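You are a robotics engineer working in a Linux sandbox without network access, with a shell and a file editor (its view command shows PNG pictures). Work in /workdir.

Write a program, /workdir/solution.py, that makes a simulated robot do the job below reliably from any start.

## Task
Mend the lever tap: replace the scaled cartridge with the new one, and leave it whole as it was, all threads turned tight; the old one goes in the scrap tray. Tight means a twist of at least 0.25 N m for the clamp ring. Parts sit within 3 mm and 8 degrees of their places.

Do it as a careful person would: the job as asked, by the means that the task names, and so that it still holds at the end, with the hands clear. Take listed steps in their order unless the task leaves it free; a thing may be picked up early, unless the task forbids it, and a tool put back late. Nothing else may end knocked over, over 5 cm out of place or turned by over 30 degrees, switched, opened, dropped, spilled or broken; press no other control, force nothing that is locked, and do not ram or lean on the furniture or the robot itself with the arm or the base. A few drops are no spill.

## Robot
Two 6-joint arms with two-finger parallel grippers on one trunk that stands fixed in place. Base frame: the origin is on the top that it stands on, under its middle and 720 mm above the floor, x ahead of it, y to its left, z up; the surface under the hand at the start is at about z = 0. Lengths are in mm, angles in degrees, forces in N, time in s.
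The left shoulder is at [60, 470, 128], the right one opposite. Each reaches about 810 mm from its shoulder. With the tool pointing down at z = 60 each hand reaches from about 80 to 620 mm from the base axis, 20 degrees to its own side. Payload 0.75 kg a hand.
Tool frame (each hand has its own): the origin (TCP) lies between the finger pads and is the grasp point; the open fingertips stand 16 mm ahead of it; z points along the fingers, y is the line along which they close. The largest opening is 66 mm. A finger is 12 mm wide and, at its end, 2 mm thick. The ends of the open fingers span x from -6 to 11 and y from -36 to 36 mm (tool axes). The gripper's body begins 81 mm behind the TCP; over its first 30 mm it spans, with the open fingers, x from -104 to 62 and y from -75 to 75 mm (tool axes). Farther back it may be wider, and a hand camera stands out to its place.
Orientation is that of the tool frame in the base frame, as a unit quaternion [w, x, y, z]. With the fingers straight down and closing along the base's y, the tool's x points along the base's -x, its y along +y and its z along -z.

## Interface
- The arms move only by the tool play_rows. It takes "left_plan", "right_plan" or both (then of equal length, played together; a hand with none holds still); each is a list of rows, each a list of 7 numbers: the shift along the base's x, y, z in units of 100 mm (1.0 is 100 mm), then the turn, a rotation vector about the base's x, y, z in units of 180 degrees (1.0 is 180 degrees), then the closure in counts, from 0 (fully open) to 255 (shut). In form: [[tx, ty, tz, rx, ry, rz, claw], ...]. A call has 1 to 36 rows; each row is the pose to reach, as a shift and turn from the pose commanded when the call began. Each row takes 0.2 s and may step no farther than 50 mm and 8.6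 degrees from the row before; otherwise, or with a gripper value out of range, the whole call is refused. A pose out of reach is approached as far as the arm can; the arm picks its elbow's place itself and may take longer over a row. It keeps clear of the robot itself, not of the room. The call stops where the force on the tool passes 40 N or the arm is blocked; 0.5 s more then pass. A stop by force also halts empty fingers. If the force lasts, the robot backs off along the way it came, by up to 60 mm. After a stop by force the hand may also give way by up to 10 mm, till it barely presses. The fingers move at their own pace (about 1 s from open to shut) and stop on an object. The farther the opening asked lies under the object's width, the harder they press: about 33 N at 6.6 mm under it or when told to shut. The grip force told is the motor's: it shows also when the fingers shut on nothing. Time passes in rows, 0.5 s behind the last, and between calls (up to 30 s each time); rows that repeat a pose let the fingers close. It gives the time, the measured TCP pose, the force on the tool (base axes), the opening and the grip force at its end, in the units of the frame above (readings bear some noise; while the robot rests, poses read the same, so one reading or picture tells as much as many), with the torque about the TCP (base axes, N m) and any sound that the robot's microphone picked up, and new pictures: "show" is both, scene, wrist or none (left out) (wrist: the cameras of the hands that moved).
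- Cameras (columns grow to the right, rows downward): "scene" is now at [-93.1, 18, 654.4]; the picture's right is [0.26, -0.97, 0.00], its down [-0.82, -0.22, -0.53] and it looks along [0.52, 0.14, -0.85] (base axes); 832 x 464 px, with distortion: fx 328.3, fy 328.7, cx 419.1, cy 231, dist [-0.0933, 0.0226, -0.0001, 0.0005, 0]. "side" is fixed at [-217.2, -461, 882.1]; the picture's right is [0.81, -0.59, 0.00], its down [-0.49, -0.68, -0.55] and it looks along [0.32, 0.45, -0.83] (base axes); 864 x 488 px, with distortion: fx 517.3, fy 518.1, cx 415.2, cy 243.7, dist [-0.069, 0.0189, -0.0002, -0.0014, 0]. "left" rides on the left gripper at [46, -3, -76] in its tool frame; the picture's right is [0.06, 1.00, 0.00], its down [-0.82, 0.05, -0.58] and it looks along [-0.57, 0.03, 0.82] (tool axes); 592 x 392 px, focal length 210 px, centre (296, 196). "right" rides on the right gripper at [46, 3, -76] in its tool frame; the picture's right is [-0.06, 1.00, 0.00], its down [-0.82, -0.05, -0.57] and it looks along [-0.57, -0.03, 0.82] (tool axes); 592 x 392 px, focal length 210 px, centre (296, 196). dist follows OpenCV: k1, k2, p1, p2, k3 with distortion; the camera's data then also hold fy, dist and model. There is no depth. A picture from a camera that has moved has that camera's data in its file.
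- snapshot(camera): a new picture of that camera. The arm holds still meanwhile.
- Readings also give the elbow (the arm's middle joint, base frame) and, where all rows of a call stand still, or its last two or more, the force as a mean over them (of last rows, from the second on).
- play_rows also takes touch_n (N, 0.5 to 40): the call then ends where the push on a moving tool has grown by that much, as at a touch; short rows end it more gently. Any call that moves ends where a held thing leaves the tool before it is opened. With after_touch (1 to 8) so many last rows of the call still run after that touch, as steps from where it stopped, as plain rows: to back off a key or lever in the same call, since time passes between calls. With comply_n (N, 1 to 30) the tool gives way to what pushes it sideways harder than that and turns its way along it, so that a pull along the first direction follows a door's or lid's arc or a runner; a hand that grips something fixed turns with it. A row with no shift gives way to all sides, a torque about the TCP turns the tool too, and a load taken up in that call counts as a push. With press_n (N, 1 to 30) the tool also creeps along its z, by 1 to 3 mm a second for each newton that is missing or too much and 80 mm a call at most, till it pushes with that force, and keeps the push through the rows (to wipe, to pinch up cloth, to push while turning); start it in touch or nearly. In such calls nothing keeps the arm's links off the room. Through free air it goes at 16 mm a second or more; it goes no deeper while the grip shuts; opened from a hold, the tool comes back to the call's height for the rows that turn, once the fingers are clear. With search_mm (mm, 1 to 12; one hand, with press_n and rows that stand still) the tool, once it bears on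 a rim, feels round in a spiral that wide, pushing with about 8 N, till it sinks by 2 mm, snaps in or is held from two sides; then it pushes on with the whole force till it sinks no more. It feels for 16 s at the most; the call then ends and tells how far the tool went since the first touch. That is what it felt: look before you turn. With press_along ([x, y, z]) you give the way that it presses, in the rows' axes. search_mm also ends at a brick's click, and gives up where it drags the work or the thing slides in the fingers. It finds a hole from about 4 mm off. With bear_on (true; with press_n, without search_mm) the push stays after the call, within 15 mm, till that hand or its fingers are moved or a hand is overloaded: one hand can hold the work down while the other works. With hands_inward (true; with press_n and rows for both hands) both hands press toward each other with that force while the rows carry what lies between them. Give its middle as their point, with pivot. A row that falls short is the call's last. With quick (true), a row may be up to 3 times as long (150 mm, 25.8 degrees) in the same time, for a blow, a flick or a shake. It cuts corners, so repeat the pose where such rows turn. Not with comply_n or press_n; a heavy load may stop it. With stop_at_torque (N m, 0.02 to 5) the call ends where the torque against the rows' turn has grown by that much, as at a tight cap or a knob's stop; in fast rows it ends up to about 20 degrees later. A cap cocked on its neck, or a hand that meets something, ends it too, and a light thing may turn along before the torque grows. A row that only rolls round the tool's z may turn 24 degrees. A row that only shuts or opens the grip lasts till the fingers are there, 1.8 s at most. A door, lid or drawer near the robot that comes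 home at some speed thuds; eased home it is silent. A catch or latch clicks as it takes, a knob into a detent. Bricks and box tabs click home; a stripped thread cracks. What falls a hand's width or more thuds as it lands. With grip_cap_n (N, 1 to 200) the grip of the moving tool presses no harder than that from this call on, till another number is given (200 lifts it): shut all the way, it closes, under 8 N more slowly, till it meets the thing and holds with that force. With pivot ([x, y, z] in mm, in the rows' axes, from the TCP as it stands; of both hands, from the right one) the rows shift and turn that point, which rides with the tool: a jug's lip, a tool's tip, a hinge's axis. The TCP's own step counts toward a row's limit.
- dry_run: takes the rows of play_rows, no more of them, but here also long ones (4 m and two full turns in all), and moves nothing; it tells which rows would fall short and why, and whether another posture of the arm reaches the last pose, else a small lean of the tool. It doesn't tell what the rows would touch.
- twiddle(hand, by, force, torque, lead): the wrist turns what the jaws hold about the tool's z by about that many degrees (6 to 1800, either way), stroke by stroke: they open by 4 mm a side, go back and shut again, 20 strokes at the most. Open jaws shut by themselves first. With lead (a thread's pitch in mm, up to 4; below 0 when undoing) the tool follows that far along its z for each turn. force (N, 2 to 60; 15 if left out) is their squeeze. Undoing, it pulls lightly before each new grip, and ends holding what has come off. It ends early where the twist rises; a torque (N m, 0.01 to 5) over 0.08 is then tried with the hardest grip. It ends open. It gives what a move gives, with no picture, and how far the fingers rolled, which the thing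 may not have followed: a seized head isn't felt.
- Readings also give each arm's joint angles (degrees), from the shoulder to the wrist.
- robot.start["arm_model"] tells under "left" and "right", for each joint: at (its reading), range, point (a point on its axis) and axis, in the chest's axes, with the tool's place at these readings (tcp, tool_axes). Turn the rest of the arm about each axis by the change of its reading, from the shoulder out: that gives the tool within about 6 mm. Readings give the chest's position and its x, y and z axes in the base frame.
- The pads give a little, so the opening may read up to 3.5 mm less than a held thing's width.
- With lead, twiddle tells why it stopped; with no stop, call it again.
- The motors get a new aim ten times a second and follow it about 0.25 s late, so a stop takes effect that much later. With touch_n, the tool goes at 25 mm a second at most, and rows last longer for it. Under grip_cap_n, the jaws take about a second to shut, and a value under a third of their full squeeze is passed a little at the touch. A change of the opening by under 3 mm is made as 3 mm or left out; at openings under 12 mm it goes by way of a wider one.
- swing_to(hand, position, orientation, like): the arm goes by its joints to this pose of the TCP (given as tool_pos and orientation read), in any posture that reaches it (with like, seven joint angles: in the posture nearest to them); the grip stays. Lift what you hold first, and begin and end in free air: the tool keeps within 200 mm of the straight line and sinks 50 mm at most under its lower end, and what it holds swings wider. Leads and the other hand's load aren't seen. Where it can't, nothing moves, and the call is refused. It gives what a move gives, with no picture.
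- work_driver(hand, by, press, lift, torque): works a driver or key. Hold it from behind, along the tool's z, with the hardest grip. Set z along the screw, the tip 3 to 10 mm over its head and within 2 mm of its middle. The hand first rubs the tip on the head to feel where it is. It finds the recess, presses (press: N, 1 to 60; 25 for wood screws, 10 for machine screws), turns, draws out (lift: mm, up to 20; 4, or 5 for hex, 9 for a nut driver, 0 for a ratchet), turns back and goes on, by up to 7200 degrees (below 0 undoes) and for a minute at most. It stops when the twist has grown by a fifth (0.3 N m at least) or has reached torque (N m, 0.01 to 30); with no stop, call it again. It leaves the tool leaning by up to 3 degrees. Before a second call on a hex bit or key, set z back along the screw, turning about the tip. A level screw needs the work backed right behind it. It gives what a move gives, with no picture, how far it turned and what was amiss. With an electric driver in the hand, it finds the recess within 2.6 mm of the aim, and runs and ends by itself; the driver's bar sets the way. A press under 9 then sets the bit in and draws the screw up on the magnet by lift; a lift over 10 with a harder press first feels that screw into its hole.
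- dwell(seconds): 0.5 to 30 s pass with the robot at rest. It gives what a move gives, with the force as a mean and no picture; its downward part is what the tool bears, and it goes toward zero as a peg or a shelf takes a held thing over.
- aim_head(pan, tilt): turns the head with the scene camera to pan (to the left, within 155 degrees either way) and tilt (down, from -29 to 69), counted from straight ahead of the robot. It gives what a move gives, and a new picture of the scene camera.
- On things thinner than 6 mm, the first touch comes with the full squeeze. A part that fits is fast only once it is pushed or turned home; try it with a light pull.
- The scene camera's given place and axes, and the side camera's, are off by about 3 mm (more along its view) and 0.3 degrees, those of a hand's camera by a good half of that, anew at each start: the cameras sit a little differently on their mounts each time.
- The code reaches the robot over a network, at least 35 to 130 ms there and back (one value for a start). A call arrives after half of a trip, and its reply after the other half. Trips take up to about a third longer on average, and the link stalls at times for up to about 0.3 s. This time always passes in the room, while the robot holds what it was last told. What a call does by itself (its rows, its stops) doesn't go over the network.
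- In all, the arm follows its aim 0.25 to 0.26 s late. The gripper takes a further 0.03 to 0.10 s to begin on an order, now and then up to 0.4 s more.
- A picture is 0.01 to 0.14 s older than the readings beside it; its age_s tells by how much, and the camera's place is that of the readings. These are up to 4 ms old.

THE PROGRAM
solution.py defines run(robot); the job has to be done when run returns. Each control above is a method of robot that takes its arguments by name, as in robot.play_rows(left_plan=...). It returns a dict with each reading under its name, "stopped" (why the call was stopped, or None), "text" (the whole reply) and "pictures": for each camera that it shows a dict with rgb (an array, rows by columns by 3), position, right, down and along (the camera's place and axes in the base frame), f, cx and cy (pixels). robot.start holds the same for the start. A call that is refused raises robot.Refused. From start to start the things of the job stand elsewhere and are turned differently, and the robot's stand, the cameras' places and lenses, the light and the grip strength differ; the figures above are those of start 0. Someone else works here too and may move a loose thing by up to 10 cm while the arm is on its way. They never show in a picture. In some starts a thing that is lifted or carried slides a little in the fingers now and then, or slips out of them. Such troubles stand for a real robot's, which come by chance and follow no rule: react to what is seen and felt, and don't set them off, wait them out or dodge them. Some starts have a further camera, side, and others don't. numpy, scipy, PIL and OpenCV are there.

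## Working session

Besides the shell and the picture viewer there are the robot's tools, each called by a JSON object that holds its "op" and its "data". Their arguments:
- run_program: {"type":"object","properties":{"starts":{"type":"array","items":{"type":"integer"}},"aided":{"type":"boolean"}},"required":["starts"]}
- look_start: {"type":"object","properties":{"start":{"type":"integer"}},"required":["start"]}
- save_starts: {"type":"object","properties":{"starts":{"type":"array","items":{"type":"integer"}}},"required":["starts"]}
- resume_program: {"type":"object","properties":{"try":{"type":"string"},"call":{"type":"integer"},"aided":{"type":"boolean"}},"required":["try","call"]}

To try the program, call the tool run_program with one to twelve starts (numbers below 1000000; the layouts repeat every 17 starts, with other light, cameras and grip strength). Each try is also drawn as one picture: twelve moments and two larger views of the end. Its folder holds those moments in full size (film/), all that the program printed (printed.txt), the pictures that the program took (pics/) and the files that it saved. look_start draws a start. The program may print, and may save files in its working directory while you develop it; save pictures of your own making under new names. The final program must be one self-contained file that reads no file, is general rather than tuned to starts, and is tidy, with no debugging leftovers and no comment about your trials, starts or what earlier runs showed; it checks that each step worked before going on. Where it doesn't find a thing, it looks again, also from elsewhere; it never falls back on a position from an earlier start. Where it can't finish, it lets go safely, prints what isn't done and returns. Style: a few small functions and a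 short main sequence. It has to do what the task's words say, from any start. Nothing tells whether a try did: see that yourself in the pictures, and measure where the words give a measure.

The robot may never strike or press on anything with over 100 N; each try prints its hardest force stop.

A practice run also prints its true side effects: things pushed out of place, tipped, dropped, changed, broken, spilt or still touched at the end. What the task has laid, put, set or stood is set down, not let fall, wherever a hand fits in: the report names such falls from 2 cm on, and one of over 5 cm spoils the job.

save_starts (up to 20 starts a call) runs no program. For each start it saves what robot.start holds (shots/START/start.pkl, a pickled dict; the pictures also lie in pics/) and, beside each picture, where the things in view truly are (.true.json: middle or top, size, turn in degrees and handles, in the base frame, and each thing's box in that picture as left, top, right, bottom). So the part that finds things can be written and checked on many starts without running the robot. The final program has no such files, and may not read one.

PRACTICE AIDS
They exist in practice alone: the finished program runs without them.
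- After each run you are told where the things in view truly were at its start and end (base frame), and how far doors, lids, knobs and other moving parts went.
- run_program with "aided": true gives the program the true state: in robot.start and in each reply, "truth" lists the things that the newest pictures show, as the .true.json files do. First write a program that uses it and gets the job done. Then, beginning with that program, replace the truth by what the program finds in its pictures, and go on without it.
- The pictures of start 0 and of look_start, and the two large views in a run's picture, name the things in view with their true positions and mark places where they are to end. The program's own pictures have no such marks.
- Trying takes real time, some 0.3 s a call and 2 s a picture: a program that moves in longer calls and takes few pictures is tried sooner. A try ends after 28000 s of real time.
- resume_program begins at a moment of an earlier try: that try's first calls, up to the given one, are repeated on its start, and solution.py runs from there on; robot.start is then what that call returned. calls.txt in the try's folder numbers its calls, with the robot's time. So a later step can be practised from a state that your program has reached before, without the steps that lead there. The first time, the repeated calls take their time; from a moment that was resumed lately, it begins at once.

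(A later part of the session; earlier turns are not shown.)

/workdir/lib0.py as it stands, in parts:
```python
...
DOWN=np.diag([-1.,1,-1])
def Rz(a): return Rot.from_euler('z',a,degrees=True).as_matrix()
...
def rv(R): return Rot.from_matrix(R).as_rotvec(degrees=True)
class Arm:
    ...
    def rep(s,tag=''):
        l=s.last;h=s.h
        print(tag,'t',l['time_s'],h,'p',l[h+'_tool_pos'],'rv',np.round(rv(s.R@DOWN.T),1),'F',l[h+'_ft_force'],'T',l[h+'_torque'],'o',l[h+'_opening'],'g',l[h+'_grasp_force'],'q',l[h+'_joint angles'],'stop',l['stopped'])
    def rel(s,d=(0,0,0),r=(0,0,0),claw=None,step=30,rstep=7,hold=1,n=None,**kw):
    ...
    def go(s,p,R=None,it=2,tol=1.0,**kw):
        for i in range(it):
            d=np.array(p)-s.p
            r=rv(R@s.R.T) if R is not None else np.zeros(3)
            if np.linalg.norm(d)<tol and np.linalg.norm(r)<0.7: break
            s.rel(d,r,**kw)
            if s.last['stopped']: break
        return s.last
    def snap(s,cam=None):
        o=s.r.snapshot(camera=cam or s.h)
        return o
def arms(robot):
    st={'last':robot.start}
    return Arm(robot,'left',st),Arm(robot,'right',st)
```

{"op": "run_program", "data": {"starts": [2], "aided": true}}

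```text
start 2: the program ran to its end; ended at 33 s after 32 calls; force stops 0; side effects: none; picture: runs/002_start2/film.png
truly, at the start (base frame, mm): new cartridge middle [13.0, -119.0, 37.0], turned -159.0 degrees; dome cover middle [123.0, 30.0, 113.0], turned -90.0 degrees; tap handle middle [123.0, -7.0, 139.0], turned -90.0 degrees; tap scrap top [138.0, 290.0, 4.0], turned -90.0 degrees; lever tap leaflet middle [379.0, 25.0, 133.0], turned -88.0 degrees; scrap tray middle [138.0, 290.0, 14.0], turned -90.0 degrees
truly, at the end (base frame, mm): new cartridge middle [13.0, -119.0, 37.0], turned -159.0 degrees; dome cover middle [123.0, 30.0, 113.0], turned -90.0 degrees; tap handle middle [123.0, -7.0, 139.0], turned -90.0 degrees; tap scrap top [138.0, 290.0, 4.0], turned -90.0 degrees; scrap tray middle [138.0, 290.0, 14.0], turned -90.0 degrees; lever tap leaflet middle [379.0, 25.0, 133.0], turned -88.0 degrees
ol_pos: [249.7, 299.1, 300.4]
left_orientation: [0.0, -0.001, 1.0, 0.001]
left_ft_force: [5.2, -2.8, 5.1]
left_torque: [0.06, 0.07, -0.08]
left_opening: 65.9
left_grasp_force: 0.1
left_joint angles: [42.1, -18.1, 0.0, 94.9, -0.1, 103.3, 42.2]
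left_elbow: [32.9, 494.8, 432.0]
right_tool_pos: [300.5, -470.4, 324.4]
right_orientation: [-0.008, 0.003, 1.0, 0.0]
right_ft_force: [0.5, -0.1, 0.3]
right_torque: [-0.03, 0.13, 0.02]
right_opening: 65.9
right_grasp_force: 0.0
right_joint angles: [-0.1, -19.0, 0.0, 91.0, 0.0, 109.0, 0.2]
right_elbow: [18.9, -470.0, 431.1]
left joints allow a turn about the tool's z of: [210.0, -130.0]
chest position: [-0.1, 0.1, 128.0]
chest axes: [[1.0, 0.0, 0.0], [0.0, 1.0, 0.0], [0.0, 0.0, 1.0]]
head pan, tilt: [2.9, 68.8]
 t 7.0 right p [315.0, -33.4, 276.7] rv [-1.  -7.6 -0.2] F [-3.3, -6.4, -2.4] T [0.11, -0.01, -0.02] o 65.9 g 0.1 q [62.5, 41.7, 0.0, 15.6, -8.2, 119.9, 58.5] stop None
 t 9.1 right p [318.2, -39.3, 267.0] rv [-0.3 -9.9  0.5] F [8.3, 17.8, 7.7] T [-0.04, 0.09, 0.03] o 65.9 g 0.0 q [62.5, 31.7, 0.0, 36.4, -9.2, 107.5, 58.9] stop None
 t 11.8 right p [249.0, -43.3, 174.5] rv [  0.2 -10.1  -0.3] F [-3.6, -7.7, -2.7] T [-0.11, -0.02, -0.1] o 65.9 g 0.0 q [70.1, 18.9, 0.0, 75.2, -9.4, 82.3, 71.4] stop None
 t 14.2 right p [253.3, 59.3, 183.7] rv [  0.6 -10.1  -0.5] F [-2.1, -7.0, -1.0] T [0.14, 0.01, -0.07] o 65.9 g 0.1 q [73.3, 52.3, 0.0, 14.9, -10.0, 109.0, 70.1] stop None
taken dict_keys(['stopped', 'text', 'taken', 'truth', 'pictures'])
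 t 17.4 right p [248.8, -98.9, 260.5] rv [0.  0.1 0.1] F [5.3, 10.8, 4.9] T [0.07, 0.01, 0.01] o 65.9 g 0.1 q [63.0, 12.1, 0.0, 68.1, 0.2, 99.9, 62.9] stop None
 t 20.6 right p [123.9, 30.1, 229.8] rv [-0.2 -0.3 -0.3] F [-1.9, -17.2, -7.1] T [0.09, -0.07, 0.07] o 65.9 g 0.2 q [82.8, 34.0, 0.0, 39.3, -0.3, 106.8, 83.0] stop None
 t 23.0 right p [122.2, 30.5, 184.6] rv [0.1 0.1 0.1] F [3.1, 15.3, 3.8] T [-0.06, -0.06, -0.13] o 65.9 g 0.0 q [82.9, 31.0, 0.0, 53.3, 0.1, 95.6, 82.7] stop None
 t 27.4 right p [126.1, -31.2, 200.5] rv [ 0.1 -0.1 90.3] F [2.4, 12.2, 3.6] T [-0.11, 0.08, 0.03] o 65.9 g 0.0 q [81.4, 16.7, 0.0, 72.8, 0.1, 90.4, -9.0] stop None
 t 30.1 right p [122.8, -150.8, 200.8] rv [ 0.1 -0.3 89.8] F [0.4, 8.7, 2.4] T [-0.09, 0.03, -0.12] o 65.9 g 0.0 q [78.9, -6.3, 0.0, 102.5, 0.0, 83.6, -11.0] stop None
 t 32.8 right p [123.8, -222.2, 130.2] rv [-0.1 -0.1 90. ] F [0.7, 1.1, -0.6] T [0.12, 0.01, -0.03] o 65.9 g 0.2 q [75.6, -16.1, 0.0, 126.2, -0.1, 69.9, -14.5] stop None
```

```bash
cd /workdir; ls -R runs/002_start2 | head -80; head -c 2500 runs/002_start2/printed.txt; cat runs/002_start2/calls.txt | cut -c1-200 | head -10; cat runs/002_start2/pics/*right.json | head -c 900
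```

```text
runs/002_start2:
calls.txt
film
film.png
pics
printed.txt
solution.py

runs/002_start2/film:
00_0s.png
01_6s.png
02_6s.png
03_12s.png
04_17s.png
05_17s.png
06_21s.png
07_21s.png
08_26s.png
09_32s.png
10_32s.png
11_33s.png

runs/002_start2/pics:
000_left.json
000_left.png
000_right.json
000_right.png
000_scene.json
000_scene.png
000_side.json
000_side.png
006_right.json
006_right.png
009_right.json
009_right.png
013_right.json
013_right.png
016_right.json
016_right.png
022_right.json
022_right.png
023_scene.json
023_scene.png
026_right.json
026_right.png
030_right.json
030_right.png
033_right.json
033_right.png
037_right.json
037_right.png
/workdir/runs/002_start2
['Refused', 'start']
[{'name': 'new cartridge', 'centre': [13.0, -119.0, 37.0], 'size': [35.0, 35.0, 74.0], 'yaw': -159.0, 'tilt': 0, 'foot_top_z': [0.0, 74.0]}, {'name': 'dome cover', 'centre': [123.0, 30.0, 113.0], 'size': [48.0, 49.0, 19.0], 'yaw': -90.0, 'tilt': 0, 'foot_top_z': [103.0, 122.0]}, {'name': 'tap handle', 'centre': [123.0, -7.0, 139.0], 'size': [116.0, 42.0, 32.0], 'yaw': -90.0, 'tilt': 0, 'foot_top_z': [123.0, 155.0]}, {'name': 'tap scrap', 'top': [138.0, 290.0, 4.0], 'size': [124.0, 94.0], 'yaw': -90.0}, {'name': 'lever tap leaflet', 'centre': [379.0, 25.0, 133.0], 'size': [420.0, 193.0, 265.0], 'yaw': -88.0, 'tilt': 0, 'foot_top_z': [0.0, 265.0]}, {'name': 'scrap tray', 'centre': [138.0, 290.0, 14.0], 'size': [130.0, 100.0, 28.0], 'yaw': -90.0, 'tilt': 0, 'foot_top_z': [0.0, 28.0]}]
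 t 2.4 left p [249.7, 299.1, 300.4] rv [0.1 0.  0.1] F [5.2, -2.8, 5.1] T [0.06, 0.07, -0.08] o 65.9 g 0.1 q [42.1, -18.1, 0.0, 94.9, -0.1, 103.3, 42.2] stop None
time_s: 2.4
left_tool_pos: [249.7, 299.1, 300.4]
left_orientation: [0.0, -0.001, 1.0, 0.001]
left_ft_force: [5.2, -2.8, 5.1]
left_torque: [0.06, 0.07, -0.08]
left_opening: 65.9
left_grasp_force: 0.1
left_joint angles: [42.1, -18.1, 0.0, 94.9, -0.1, 103.3, 42.2]
left_elbow: [32.9, 494.8, 432.0]
right_tool_pos: [300.5, -470.4, 324.4]
right_orientation: [-0.008, 0.003, 1.0, 0.0]
right_ft_force: [0.5, -0.1, 0.3]
right_torque: [-0.03, 0.13, 0.02]
right_opening: 65.9
right_grasp_force: 0.0
right_joint angles: [-0.1, -19.0, 0.0, 91.0, 0.0, 109.0, 0.2]
right_elbow: [18.9, -470.0, 431.1]
left joints allow a turn about the tool's z of: [210.0, -130.0]
chest position: [-0.1, 0.1, 128.0]
chest axes: [[1.0, 0.0, 0.0], [0.0, 1.0, 0.0], [0.0, 0.0, 1.0]]
head pan, tilt: [2.9, 68.8]
 t 7.0 right p [315.0, -33.4, 276.7] rv [-1.  -7.6 -0.2] F [-3.3, -6.4, -2.4] T [0.11, -0.01, -0.02] o 65.9 g 0.1 q [62.5, 41.7, 0.0, 15.6, -8.2, 119.9, 58.5] stop None
 t 9.1 right p [318.2, -39.3, 267.0] rv [-0.3 -9.9  0.5] F [8.3, 17.8, 7.7] T [-0.04, 0.09, 0.03] o 65.9 g 0.0 q [62.5, 31.7, 0.0, 36.4, -9.2, 107.5, 58.9] stop None
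 t 11.8 right p [249.0, -43.3, 174.5] rv [  0.2 -10.1  -0.3] F [-3.6, -7.7, -2.7] T [-0.11, -0.02, -0.1] o 65.9 g 0.0 q [70.1, 18.9, 0.0, 75.2, -9.4, 82.3, 71.4] stop None
 t 14.2 right p [253.3, 59.3, 183.7] rv [  0.6 -10.1  -0.5] F [-2.1, -7.0, -1.0] T [0.14, 0.01, -0.07] o 65.9 g 0.1 q [73.3, 52.3, 0.0, 14.9, -10.0, 109.0, 70.1] stop None
taken dict_keys(['stopped', 'text', 'taken1 1.4 s play_rows
2 2.4 s play_rows
3 6.2 s play_rows
4 7.0 s play_rows
5 7.1 s snapshot
6 8.1 s play_rows
7 9.1 s play_rows
8 9.2 s snapshot
9 10.8 s play_rows
10 11.8 s play_rows
{"position": [255.6, -467.7, 399.8], "right": [0.0665, 0.9978, -0.0037], "down": [0.8263, -0.053, 0.5606], "along": [0.5592, -0.0403, -0.8281], "f": 209.7, "cx": 296.0, "cy": 196.0, "age_s": 0.045}{"position": [259.2, -29.3, 344.4], "right": [0.0667, 0.9977, -0.0122], "down": [0.7352, -0.0409, 0.6766], "along": [0.6746, -0.054, -0.7362], "f": 209.7, "cx": 296.0, "cy": 196.0, "age_s": 0.041}{"position": [259.8, -37.2, 332.8], "right": [0.0524, 0.9987, 0.0007], "down": [0.7083, -0.0376, 0.705], "along": [0.7041, -0.0364, -0.7092], "f": 209.7, "cx": 296.0, "cy": 196.0, "age_s": 0.047}{"position": [190.3, -41.0, 240.0], "right": [0.0663, 0.9977, 0.0139], "down": [0.704, -0.0566, 0.7079], "along": [0.7071, -0.037, -0.7062], "f": 209.7, "cx": 296.0, "cy": 196.0, "age_s": 0.044}{"position": [194.4, 61.1, 249.5], "right": [0.0668, 0.9976, 0.0192], "down": [0.7035, -0.0607, 0.7081], "along": [0.7
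```

```bash
cd /workdir; cat > tools/mont.py <<'E'
import sys,cv2,numpy as np,os
# usage: mont.py out cols scale [crop=x0,y0,x1,y1] [flip] files...
out,cols,sc=sys.argv[1],int(sys.argv[2]),float(sys.argv[3])
fs=sys.argv[4:];crop=None;flip=False
if fs[0].startswith('crop='): crop=[int(v) for v in fs[0][5:].split(',')];fs=fs[1:]
if fs[0]=='flip': flip=True;fs=fs[1:]
ims=[]
for f in fs:
    im=cv2.imread(f)
    if crop: im=im[crop[1]:crop[3],crop[0]:crop[2]]
    if flip: im=im[::-1,::-1]
    im=cv2.resize(im,None,fx=sc,fy=sc,interpolation=cv2.INTER_CUBIC if sc>1 else cv2.INTER_AREA)
    cv2.putText(im,os.path.basename(f)[:-4],(3,14),0,.5,(255,0,255),1)
    ims.append(im)
h=max(i.shape[0] for i in ims);w=max(i.shape[1] for i in ims)
ims=[cv2.copyMakeBorder(i,0,h-i.shape[0],0,w-i.shape[1],0) for i in ims]
while len(ims)%cols: ims.append(np.zeros_like(ims[0]))
cv2.imwrite(out,np.vstack([np.hstack(ims[k:k+cols]) for k in range(0,len(ims),cols)]))
E
P=runs/002_start2/pics; python3 tools/mont.py tmp/a.png 2 1.5 flip $P/009_right.png $P/016_right.png; python3 tools/mont.py tmp/b.png 2 1.3 $P/022_right.png $P/026_right.png $P/030_right.png $P/033_right.png
```

```text
(no output)
```

View /workdir/tmp/a.png

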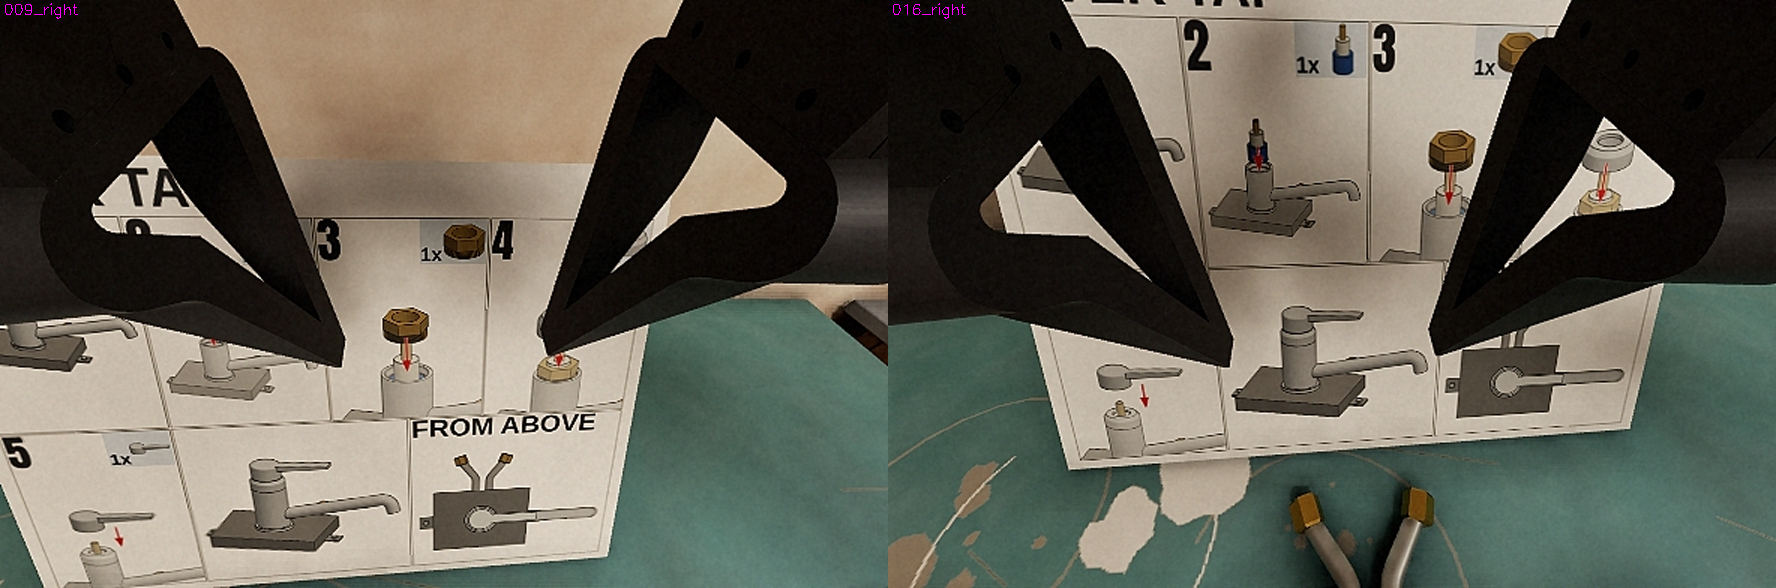

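View /workdir/tmp/b.png

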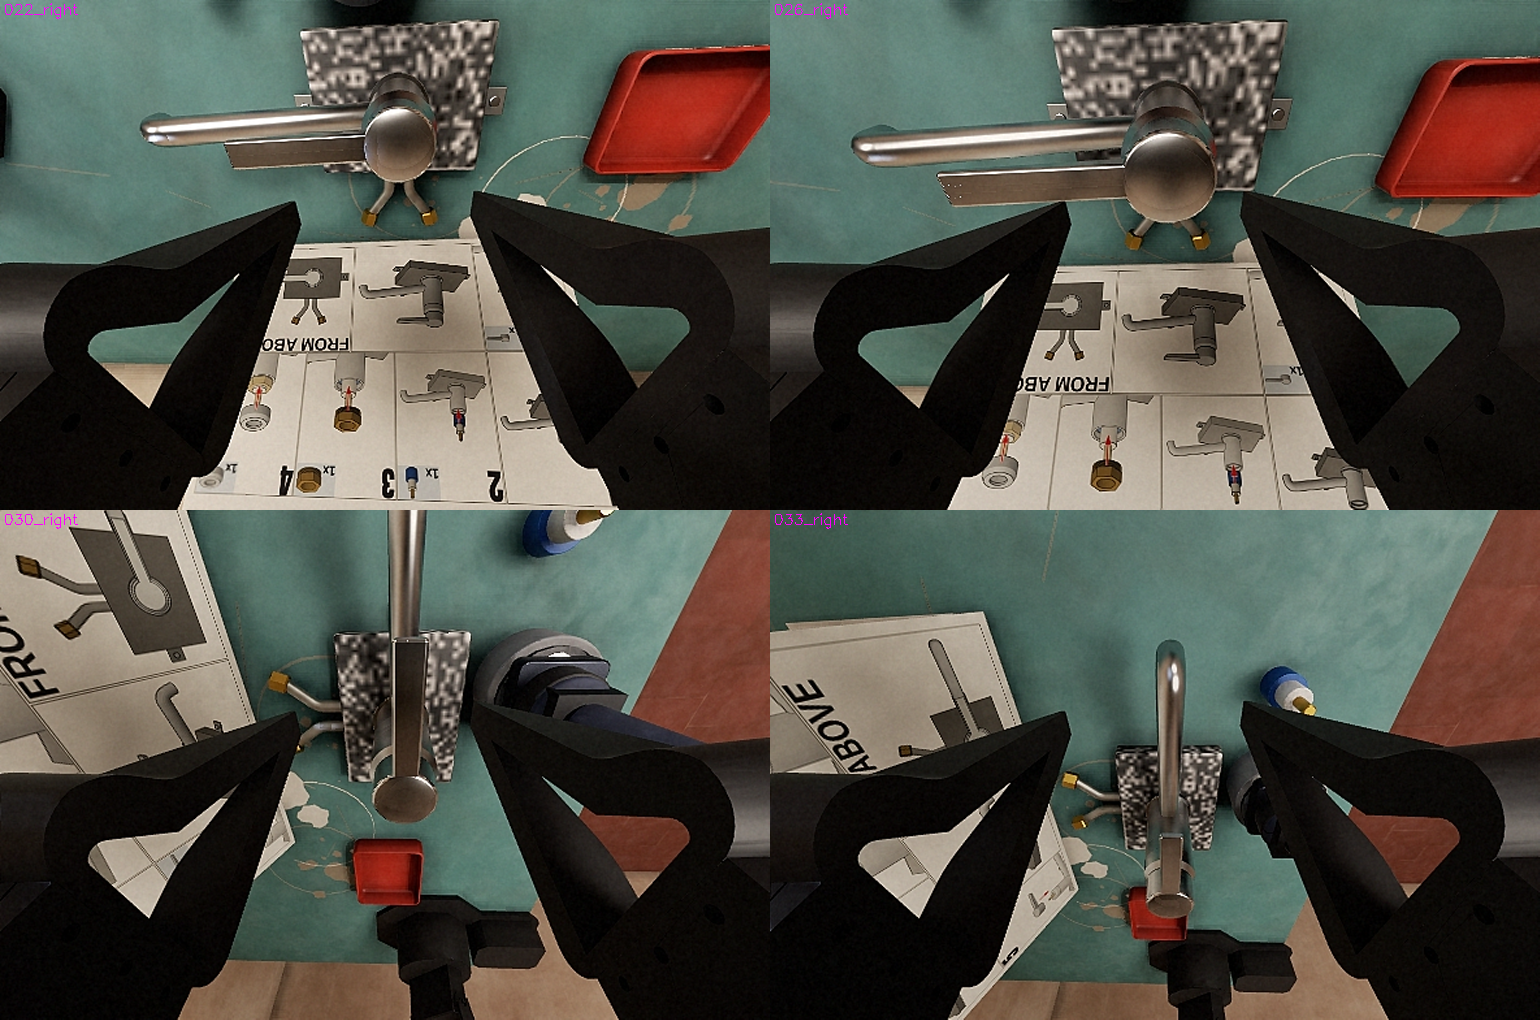

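```bash
cd /workdir; P=runs/002_start2/pics; python3 - <<'E'
import cv2,numpy as np
P='runs/002_start2/pics/'
def c(f,b,s):
    im=cv2.imread(P+f)[::-1,::-1][b[1]:b[3],b[0]:b[2]]
    im=np.clip(im.astype(float)*1.3,0,255).astype('uint8')
    return cv2.resize(im,None,fx=s,fy=s,interpolation=cv2.INTER_CUBIC)
a=c('013_right.png',(150,0,450,300),3)
b=c('016_right.png',(200,0,500,300),3)
cv2.imwrite('tmp/a.png',np.hstack([a,b]))
E
```

```text
(no output)
```

View /workdir/tmp/a.png

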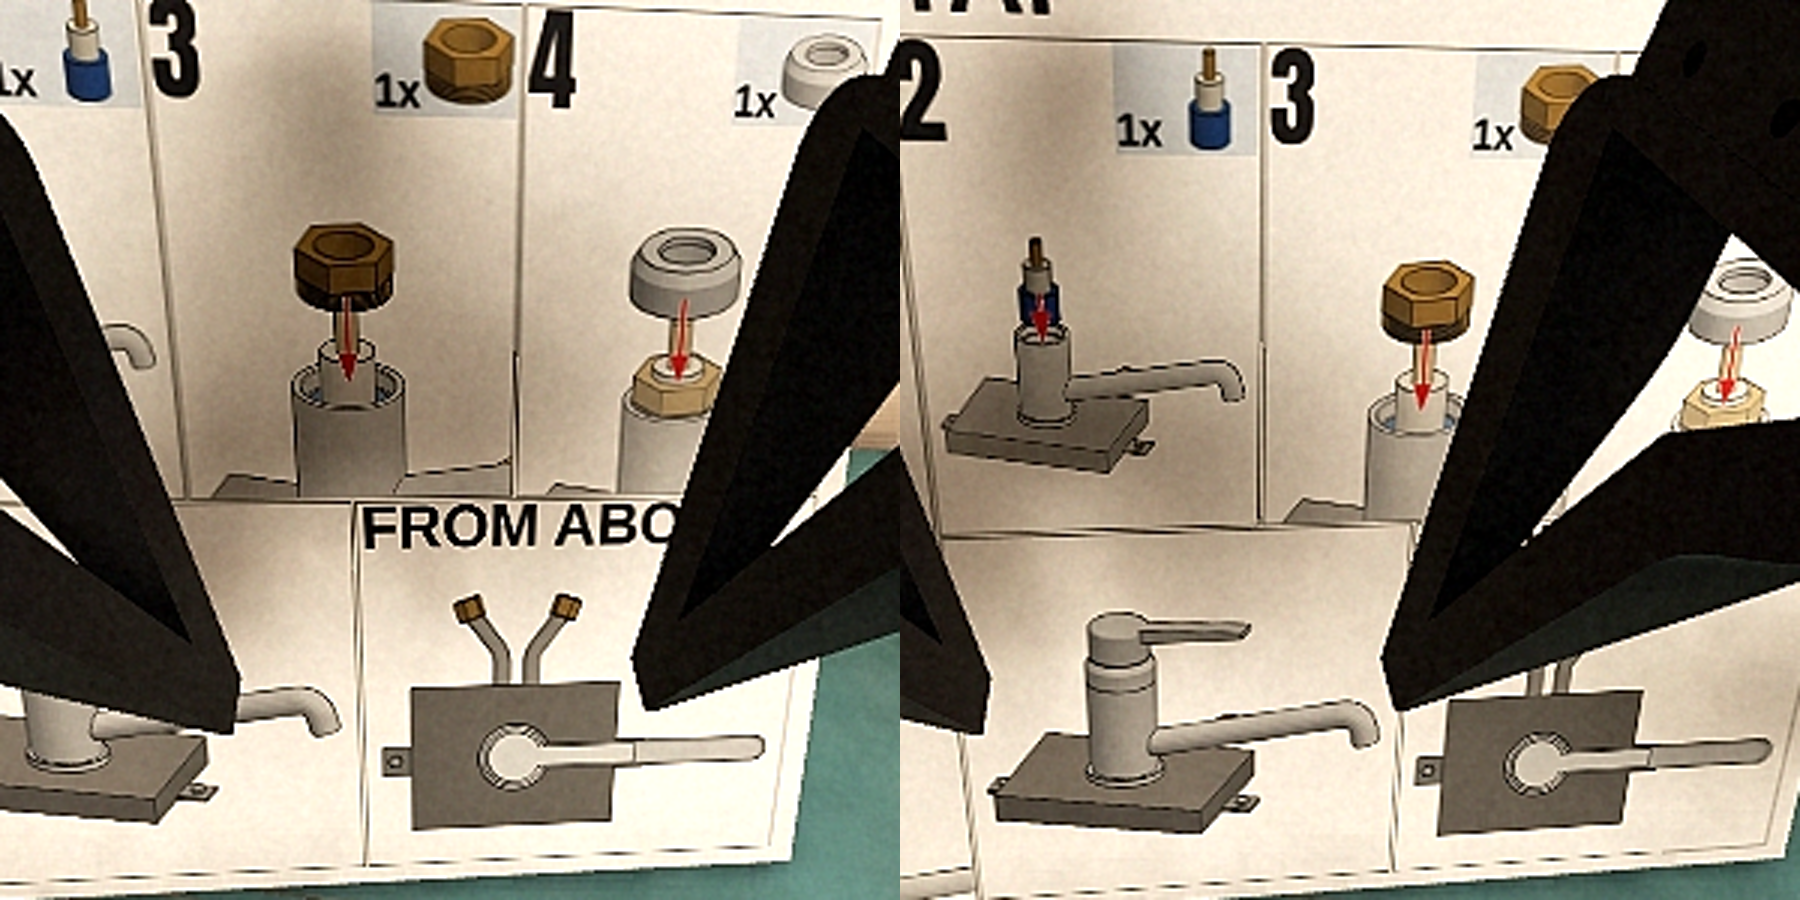

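```bash
cd /workdir; cat > tools/geo.py <<'E'
import numpy as np,json,cv2
def load(f):
    c=json.load(open(f.replace('.png','.json')))
    for k in ('position','right','down','along'): c[k]=np.array(c[k],float)
    c['rgb']=cv2.imread(f)[...,::-1].copy()
    return c
def proj(c,P):
    P=np.atleast_2d(P)-c['position']
    x=P@c['right']/(P@c['along']);y=P@c['down']/(P@c['along'])
    if 'dist' in c:
        k1,k2,p1,p2,k3=c['dist'];r2=x*x+y*y;s=1+k1*r2+k2*r2*r2+k3*r2**3
        x,y=x*s+2*p1*x*y+p2*(r2+2*x*x),y*s+p1*(r2+2*y*y)+2*p2*x*y
    return np.c_[c['cx']+c['f']*x,c['cy']+c.get('fy',c['f'])*y]
def back(c,uv,z):
    uv=np.atleast_2d(np.array(uv,float))
    K=np.array([[c['f'],0,c['cx']],[0,c.get('fy',c['f']),c['cy']],[0,0,1]])
    n=cv2.undistortPoints(uv[:,None],K,np.array(c.get('dist',[0]*5),float))[:,0]
    d=n[:,:1]*c['right']+n[:,1:]*c['down']+c['along']
    return c['position']+d*((z-c['position'][2])/d[:,2:])
def circ(x,y,z,r,n=48):
    a=np.linspace(0,2*np.pi,n);return np.c_[x+r*np.cos(a),y+r*np.sin(a),np.full(n,z)]
E
python3 - <<'E'
import sys;sys.path.insert(0,'tools')
from geo import *
P='runs/002_start2/pics/'
for f,uv in [('022_right.png',(399/1.3,143/1.3)),('026_right.png',(399/1.3,176/1.3)),('030_right.png',(405/1.3,(798-510)/1.3))]:
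    c=load(P+f);print(f,c['position'],back(c,uv,155),back(c,uv,150))
c=load(P+'022_right.png')
for uv in [(301,30),(499,20),(473,168),(325,173)]: print(back(c,np.array(uv)/1.3,20))
c=load(P+'026_right.png')
for uv in [(1053-770,29),(1286-770,20),(1256-770,188)]: print(back(c,np.array(uv)/1.3,20))
c=load(P+'030_right.png')
for uv in [(334,633-510),(470,630-510),(451,781-510),(349,781-510)]: print(back(c,np.array(uv)/1.3,20))
E
```

```text
022_right.png [ 77.3  32.9 304.4] [[112.2183646   37.32112378 155.        ]] [[113.38698456  37.46908642 150.        ]]
026_right.png [ 76.   32.6 259.3] [[111.8047564   36.00245407 155.        ]] [[113.52118767  36.16556309 150.        ]]
030_right.png [124.1 -78.2 275.2] [[117.94381091  30.58478317 155.        ]] [[117.68772983  35.10994054 150.        ]]
[[ 51.98814083 -34.60953316  20.        ]]
[[ 56.28678516 123.69140625  20.        ]]
[[173.46566883 117.35212856  20.        ]]
[[168.80572293 -37.67799569  20.        ]]
[[ 52.28935714 -35.14814849  20.        ]]
[[ 56.94281596 121.60557684  20.        ]]
[[174.00307496 119.47884162  20.        ]]
[[169.15609794 -39.02645212  20.        ]]
[[ 53.4684782  -34.93054208  20.        ]]
[[ 55.83010084 128.74783594  20.        ]]
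[[177.39825257 121.83523064  20.        ]]
```

```bash
cd /workdir; cat >> lib0.py <<'E'
def truth(o,*names):
    for t in o.get('truth') or []:
        if not names or any(n in t['name'] for n in names):
            print('   T:',t['name'],t.get('centre'),t.get('size'),'yaw',t.get('yaw'),'tilt',t.get('tilt'),t.get('foot_top_z'),{k:v for k,v in t.items() if k not in('name','centre','size','yaw','tilt','foot_top_z','box','top')} or '')
def extra(o):
    keys=('time_s','left_tool','left_or','left_ft','left_tor','left_op','left_gr','left_joint ','left_elb','right_tool','right_or','right_ft','right_tor','right_op','right_gr','right_joint ','right_elb','chest','head pan','left joints allow','right joints allow')
    t=[l for l in o['text'].split('\n') if not l.startswith(keys) and l.strip()]
    if t: print('   X:',' | '.join(t))
def _rep(s,tag=''):
    l=s.last;h=s.h
    print(tag,'t',l['time_s'],h[0],'p',l[h+'_tool_pos'],'rv',np.round(rv(s.R@DOWN.T),1),'F',l[h+'_ft_force'],'T',l[h+'_torque'],'o',l[h+'_opening'],'g',l[h+'_grasp_force'],'j7',l[h+'_joint angles'][6])
    extra(l)
Arm.rep=_rep
E
cat > solution.py <<'E'
import sys,os
sys.path.insert(0,'/workdir')
from lib0 import *
def run(robot):
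    L,R=arms(robot)
    Y=Rz(90)@DOWN
    R.go([200,-200,250],Y)
    R.go([123,30,200],Y);R.rep();R.snap()
    R.go([123,30,141],Y,step=10);R.rep();R.snap();R.snap('scene')
    R.rel(claw=255,hold=3);R.rep('closed');R.snap()
    for k in range(8):
        R.rel([0,0,5],step=2);R.rep('up')
    R.rel([0,0,30],step=5);R.rep('up')
    truth(R.snap());R.snap('scene');R.snap('side')
E
```

```text
(no output)
```

{"op": "run_program", "data": {"starts": [2], "aided": true}}

```text
start 2: the program ran to its end; ended at 27 s after 23 calls; force stops 0; side effects: tap handle is still touched; picture: runs/003_start2/film.png
truly, at the start (base frame, mm): new cartridge middle [13.0, -119.0, 37.0], turned -159.0 degrees; dome cover middle [123.0, 30.0, 113.0], turned -90.0 degrees; tap handle middle [123.0, -7.0, 139.0], turned -90.0 degrees; tap scrap top [138.0, 290.0, 4.0], turned -90.0 degrees; lever tap leaflet middle [379.0, 25.0, 133.0], turned -88.0 degrees; scrap tray middle [138.0, 290.0, 14.0], turned -90.0 degrees
truly, at the end (base frame, mm): new cartridge middle [13.0, -119.0, 37.0], turned -159.0 degrees; dome cover middle [123.0, 30.0, 113.0], turned -90.0 degrees; tap handle middle [125.0, -4.0, 215.0], turned -90.0 degrees; scaled cartridge middle [123.0, 30.0, 104.0], turned -90.0 degrees; tap scrap top [138.0, 290.0, 4.0], turned -90.0 degrees; lever tap leaflet middle [379.0, 25.0, 133.0], turned -88.0 degrees; scrap tray middle [138.0, 290.0, 14.0], turned -90.0 degrees
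 t 8.3 r p [124.5, 33.1, 194.8] rv [-0.5  0.4 90.3] F [3.1, 13.0, 4.3] T [-0.15, -0.05, 0.11] o 65.9 g 0.1 j7 -7.6
 t 11.4 r p [119.2, 28.5, 138.0] rv [ 0.   0.3 89.8] F [0.1, 5.0, -2.5] T [-0.1, -0.05, -0.12] o 65.9 g 0.0 j7 -6.6
closed t 13.4 r p [116.6, 27.4, 140.8] rv [ 0.1  0.4 90. ] F [-2.6, -0.4, -3.7] T [0.0, -0.14, -0.23] o 37.7 g 33.3 j7 -6.7
   X: left_mean force: [-0.29, 0.75, -1.03] | right_mean force: [-1.04, -0.39, -3.64]
up t 14.9 r p [116.6, 27.3, 140.8] rv [ 0.1  0.5 90. ] F [-2.8, -12.4, -15.5] T [0.23, -0.09, -0.17] o 37.7 g 32.7 j7 -6.7
up t 16.3 r p [116.7, 27.2, 140.9] rv [-0.4  1.1 90.2] F [-3.0, -16.1, -20.4] T [0.17, 0.06, -0.12] o 37.7 g 32.5 j7 -6.8
up t 17.6 r p [116.7, 27.1, 141.0] rv [-0.6  1.5 90.2] F [-3.4, -16.1, -24.7] T [0.19, 0.06, -0.14] o 37.7 g 32.6 j7 -6.8
up t 19.1 r p [116.7, 27.4, 154.2] rv [-0.5  1.3 90.2] F [-1.9, -4.7, -8.2] T [0.09, -0.07, -0.09] o 37.7 g 31.7 j7 -6.8
   X: heard: pop
up t 20.4 r p [118.0, 29.4, 162.3] rv [-0.1  0.8 90. ] F [-1.0, -2.4, -5.2] T [0.15, 0.02, -0.1] o 37.7 g 32.4 j7 -6.8
up t 21.8 r p [118.5, 29.8, 168.2] rv [ 0.   0.5 90. ] F [-1.6, -3.4, -6.3] T [0.13, 0.04, -0.08] o 37.7 g 32.3 j7 -6.8
up t 23.2 r p [118.5, 29.5, 173.6] rv [ 0.1  0.4 90. ] F [-1.7, -4.4, -6.4] T [0.15, 0.04, -0.08] o 37.7 g 32.2 j7 -6.8
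up t 24.6 r p [118.9, 30.1, 182.2] rv [ 0.3  0.1 90. ] F [-0.5, -1.1, -3.1] T [0.01, 0.06, -0.11] o 37.7 g 32.1 j7 -6.8
up t 26.6 r p [119.2, 29.5, 218.2] rv [ 0.8 -0.6 90. ] F [-2.7, -16.6, -8.5] T [0.16, 0.04, -0.1] o 37.7 g 32.1 j7 -6.8
   T: new cartridge [13.0, -119.0, 37.0] [35.0, 35.0, 74.0] yaw -159.0 tilt 0 [0.0, 74.0] 
   T: dome cover [123.0, 30.0, 113.0] [48.0, 49.0, 19.0] yaw -90.0 tilt 0 [103.0, 122.0] 
   T: tap handle [125.0, -4.0, 215.0] [116.0, 42.0, 32.0] yaw -90.0 tilt 2 [196.0, 234.0] 
   T: tap scrap None [124.0, 94.0] yaw -90.0 tilt None None 
   T: lever tap leaflet [379.0, 25.0, 133.0] [420.0, 193.0, 265.0] yaw -88.0 tilt 0 [0.0, 265.0] 
   T: scrap tray [138.0, 290.0, 14.0] [130.0, 100.0, 28.0] yaw -90.0 tilt 0 [0.0, 28.0]
```

```bash
cd /workdir; P=runs/003_start2/pics; ls $P | grep png | tr '\n' ' '; python3 tools/mont.py tmp/a.png 2 1.3 $(ls $P/*right.png | tail -4)
```

```text
000_left.png 000_right.png 000_scene.png 000_side.png 006_right.png 009_right.png 010_scene.png 012_right.png 024_right.png 025_scene.png 026_side.png 
```

View /workdir/tmp/a.png

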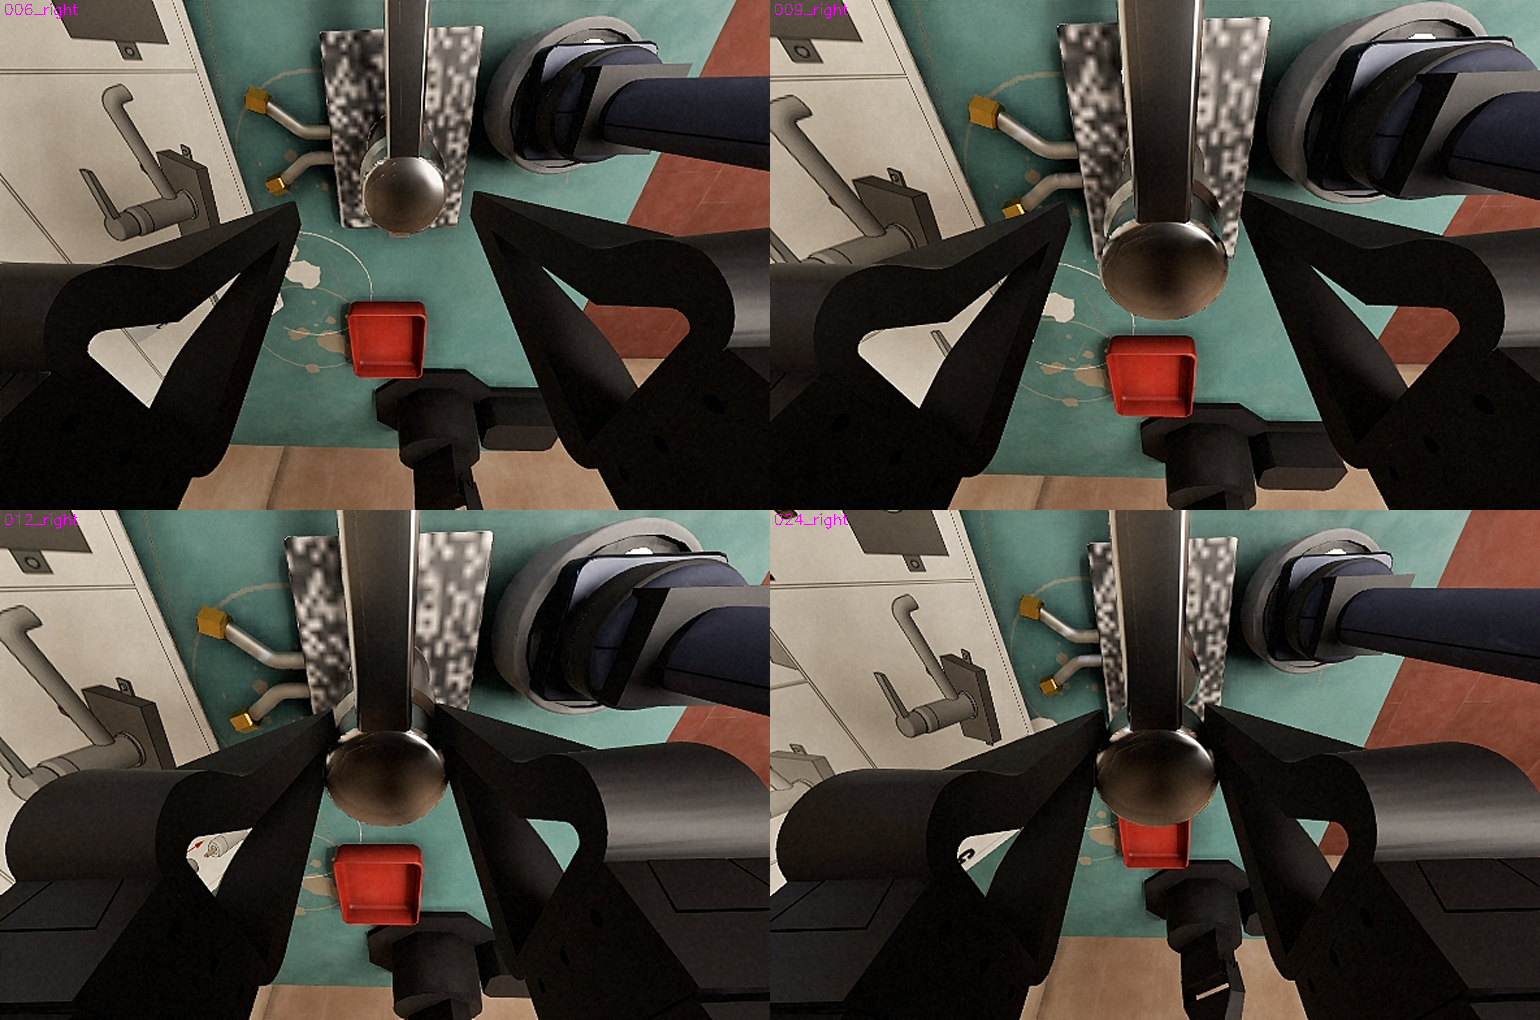

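View /workdir/runs/003_start2/film.png

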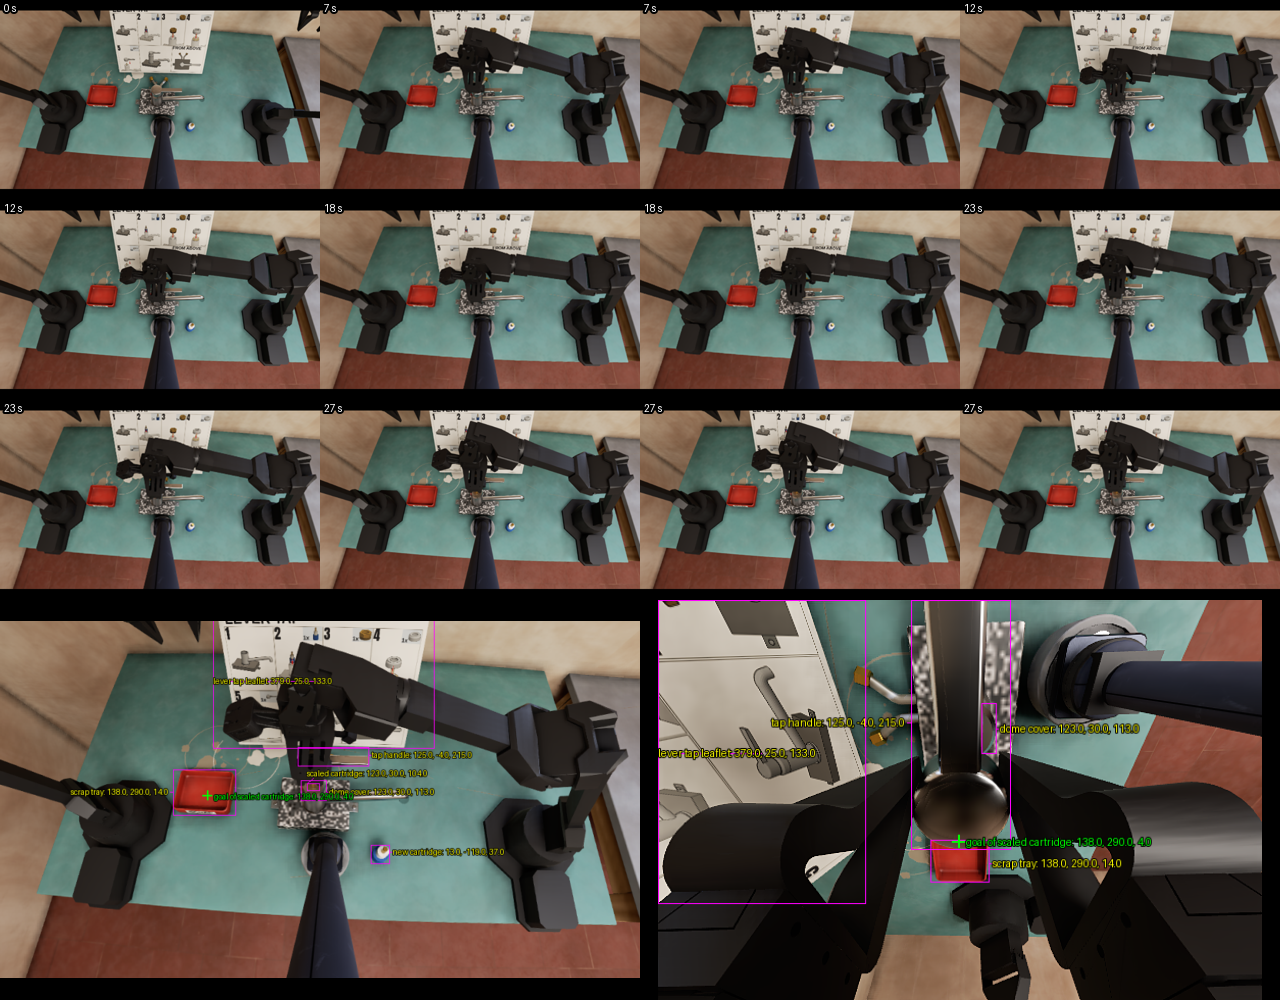

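```bash
cd /workdir; cat > solution.py <<'E'
import sys,os
sys.path.insert(0,'/workdir')
from lib0 import *
def run(robot):
    L,R=arms(robot);R.claw=255
    Y=Rz(90)@DOWN
    R.go([240,-200,200],Y)
    R.go([240,-200,40],Y);R.rep();truth(R.snap(),'handle')
    R.rel([0,0,-40],step=2,touch_n=6);R.rep('touch');truth(R.snap(),'handle')
    R.rel(claw=0,hold=3);R.rep();
    R.rel([0,0,60]);R.rep();truth(R.snap(),'handle')
    R.go([240,-200,200],Y)
    R.go([117,-50,190],Y);R.rep();R.snap()
    R.go([117,27,170],Y);R.rep();R.snap();truth(R.snap('scene'),'handle','dome','scaled')
    R.go([117,27,122],Y,step=10);R.rep();R.snap()
    R.rel(claw=255,hold=3);R.rep('closed');R.snap()
    for k in range(4):
        R.rel([0,0,5],step=2);R.rep('up')
    truth(R.snap('scene'),'dome','scaled','ring')
E
```

```text
(no output)
```

{"op": "resume_program", "data": {"try": "003_start2", "call": 23, "aided": true}}

```text
start 2: the program ran to its end; ended at 60 s after 29 calls; force stops 0; side effects: tap dome is still touched; picture: runs/004_start2/film.png
truly, at the start (base frame, mm): new cartridge middle [13.0, -119.0, 37.0], turned -159.0 degrees; dome cover middle [123.0, 30.0, 113.0], turned -90.0 degrees; tap handle middle [123.0, -7.0, 139.0], turned -90.0 degrees; tap scrap top [138.0, 290.0, 4.0], turned -90.0 degrees; lever tap leaflet middle [379.0, 25.0, 133.0], turned -88.0 degrees; scrap tray middle [138.0, 290.0, 14.0], turned -90.0 degrees
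truly, at the end (base frame, mm): new cartridge middle [13.0, -119.0, 37.0], turned -159.0 degrees; clamp ring middle [123.0, 30.0, 106.0], turned -90.0 degrees; dome cover middle [123.0, 29.0, 127.0], turned -91.0 degrees; tap handle middle [244.0, -234.0, 16.0], turned -89.0 degrees; scaled cartridge middle [123.0, 30.0, 104.0], turned -90.0 degrees; tap scrap top [138.0, 290.0, 4.0], turned -90.0 degrees; lever tap leaflet middle [379.0, 25.0, 133.0], turned -88.0 degrees; scrap tray middle [138.0, 290.0, 14.0], turned -90.0 degrees
-0.13] o 37.7 g 32.1 j7 -34.0
   T: tap handle [242.0, -239.0, 36.0] [116.0, 42.0, 32.0] yaw -89.0 tilt 1 [19.0, 53.0] 
touch t 37.3 r p [240.0, -199.3, 17.2] rv [ 0.   0.  90.3] F [1.8, 2.0, -0.9] T [0.13, 0.04, 0.0] o 37.7 g 32.1 j7 -34.0
   X: stopped in row 14 (right hand): the force on the tool changed by as much as was asked; the commanded pose now lies on the row's line, as far along as the tool got
   T: tap handle [244.0, -234.0, 16.0] [116.0, 42.0, 32.0] yaw -89.0 tilt 2 [-2.0, 33.0] 
 t 39.1 r p [236.3, -200.1, 17.6] rv [-0.1  0.8 91. ] F [-0.6, 1.5, 0.9] T [-0.06, 0.09, 0.02] o 65.9 g 0.1 j7 -34.3
   X: left_mean force: [0.06, 0.21, -0.35] | right_mean force: [0.33, 1.15, 0.93]
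 t 40.3 r p [235.4, -202.6, 70.9] rv [-0.3  1.8 91. ] F [-0.1, 0.3, -5.7] T [0.12, -0.02, 0.08] o 65.9 g 0.0 j7 -34.3
   T: tap handle [244.0, -234.0, 16.0] [116.0, 42.0, 32.0] yaw -89.0 tilt 0 [0.0, 32.0] 
 t 46.5 r p [115.6, -50.4, 190.1] rv [-0.1  0.1 89.7] F [-0.7, -6.4, -1.2] T [-0.14, -0.01, -0.07] o 65.9 g 0.1 j7 -7.3
 t 48.9 r p [117.1, 27.4, 171.4] rv [ 0.1  0.1 90. ] F [0.0, -13.7, -4.0] T [0.12, -0.07, 0.05] o 65.9 g 0.0 j7 -6.6
   T: dome cover [123.0, 30.0, 113.0] [48.0, 49.0, 19.0] yaw -90.0 tilt 0 [103.0, 122.0] 
   T: tap handle [244.0, -234.0, 16.0] [116.0, 42.0, 32.0] yaw -89.0 tilt 0 [0.0, 32.0] 
   T: scaled cartridge [123.0, 30.0, 104.0] [35.0, 35.0, 74.0] yaw -90.0 tilt 0 [67.0, 141.0] 
 t 51.9 r p [116.8, 26.0, 121.4] rv [-0.1  0.  90. ] F [1.3, -5.2, 1.4] T [0.09, -0.11, 0.06] o 65.9 g 0.0 j7 -6.5
closed t 53.8 r p [115.8, 25.7, 121.0] rv [-0.3  0.1 89.8] F [-0.3, -6.7, 2.1] T [0.12, 0.13, 0.04] o 44.8 g 31.6 j7 -6.3
   X: left_mean force: [-0.09, 0.19, -0.15] | right_mean force: [0.1, -3.83, 2.41] | heard: pop
up t 55.3 r p [116.1, 25.2, 122.7] rv [-0.4  0.1 89.8] F [-0.5, -8.4, -1.7] T [0.11, 0.02, 0.1] o 44.8 g 31.1 j7 -6.3
up t 56.7 r p [116.3, 25.1, 125.3] rv [-0.6  0.1 89.8] F [0.0, -9.6, -2.8] T [0.19, 0.05, 0.04] o 44.8 g 31.8 j7 -6.3
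up t 58.1 r p [116.2, 25.0, 129.5] rv [-0.8  0.3 89.8] F [-1.3, -6.0, -2.5] T [0.15, -0.02, 0.03] o 44.8 g 31.8 j7 -6.3
up t 59.5 r p [116.4, 24.9, 135.2] rv [-0.9  0.4 89.9] F [-0.6, -9.9, -2.5] T [0.08, -0.03, 0.02] o 44.8 g 31.9 j7 -6.3
   T: clamp ring [123.0, 30.0, 106.0] [38.0, 42.0, 20.0] yaw -90.0 tilt 0 [96.0, 115.0] 
   T: dome cover [123.0, 29.0, 127.0] [48.0, 49.0, 19.0] yaw -91.0 tilt 1 [117.0, 137.0] 
   T: scaled cartridge [123.0, 30.0, 104.0] [35.0, 35.0, 74.0] yaw -90.0 tilt 0 [67.0, 141.0]
```

```bash
cd /workdir; cat > solution.py <<'E'
import sys,os
sys.path.insert(0,'/workdir')
from lib0 import *
def run(robot):
    L,R=arms(robot);R.claw=255
    Y=Rz(90)@DOWN
    R.rel([0,0,50],step=5);R.snap()
    R.go([120,-280,180],Y)
    R.go([120,-280,40],Y);R.rep();truth(R.snap(),'dome')
    R.rel([0,0,-40],step=2,touch_n=6);R.rep('touch');truth(R.snap(),'dome')
    R.rel(claw=0,hold=3);R.rep();
    R.rel([0,0,60]);R.rep();truth(R.snap(),'dome')
    R.go([120,-280,180],Y)
    R.go([117,-40,170],Y);R.rep();R.snap()
    R.go([117,27,160],Y);R.rep();R.snap();truth(R.snap('scene'),'handle','dome','scaled')
    R.go([117,27,123],Y,step=10);R.rep();R.snap()
E
```

```text
(no output)
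```

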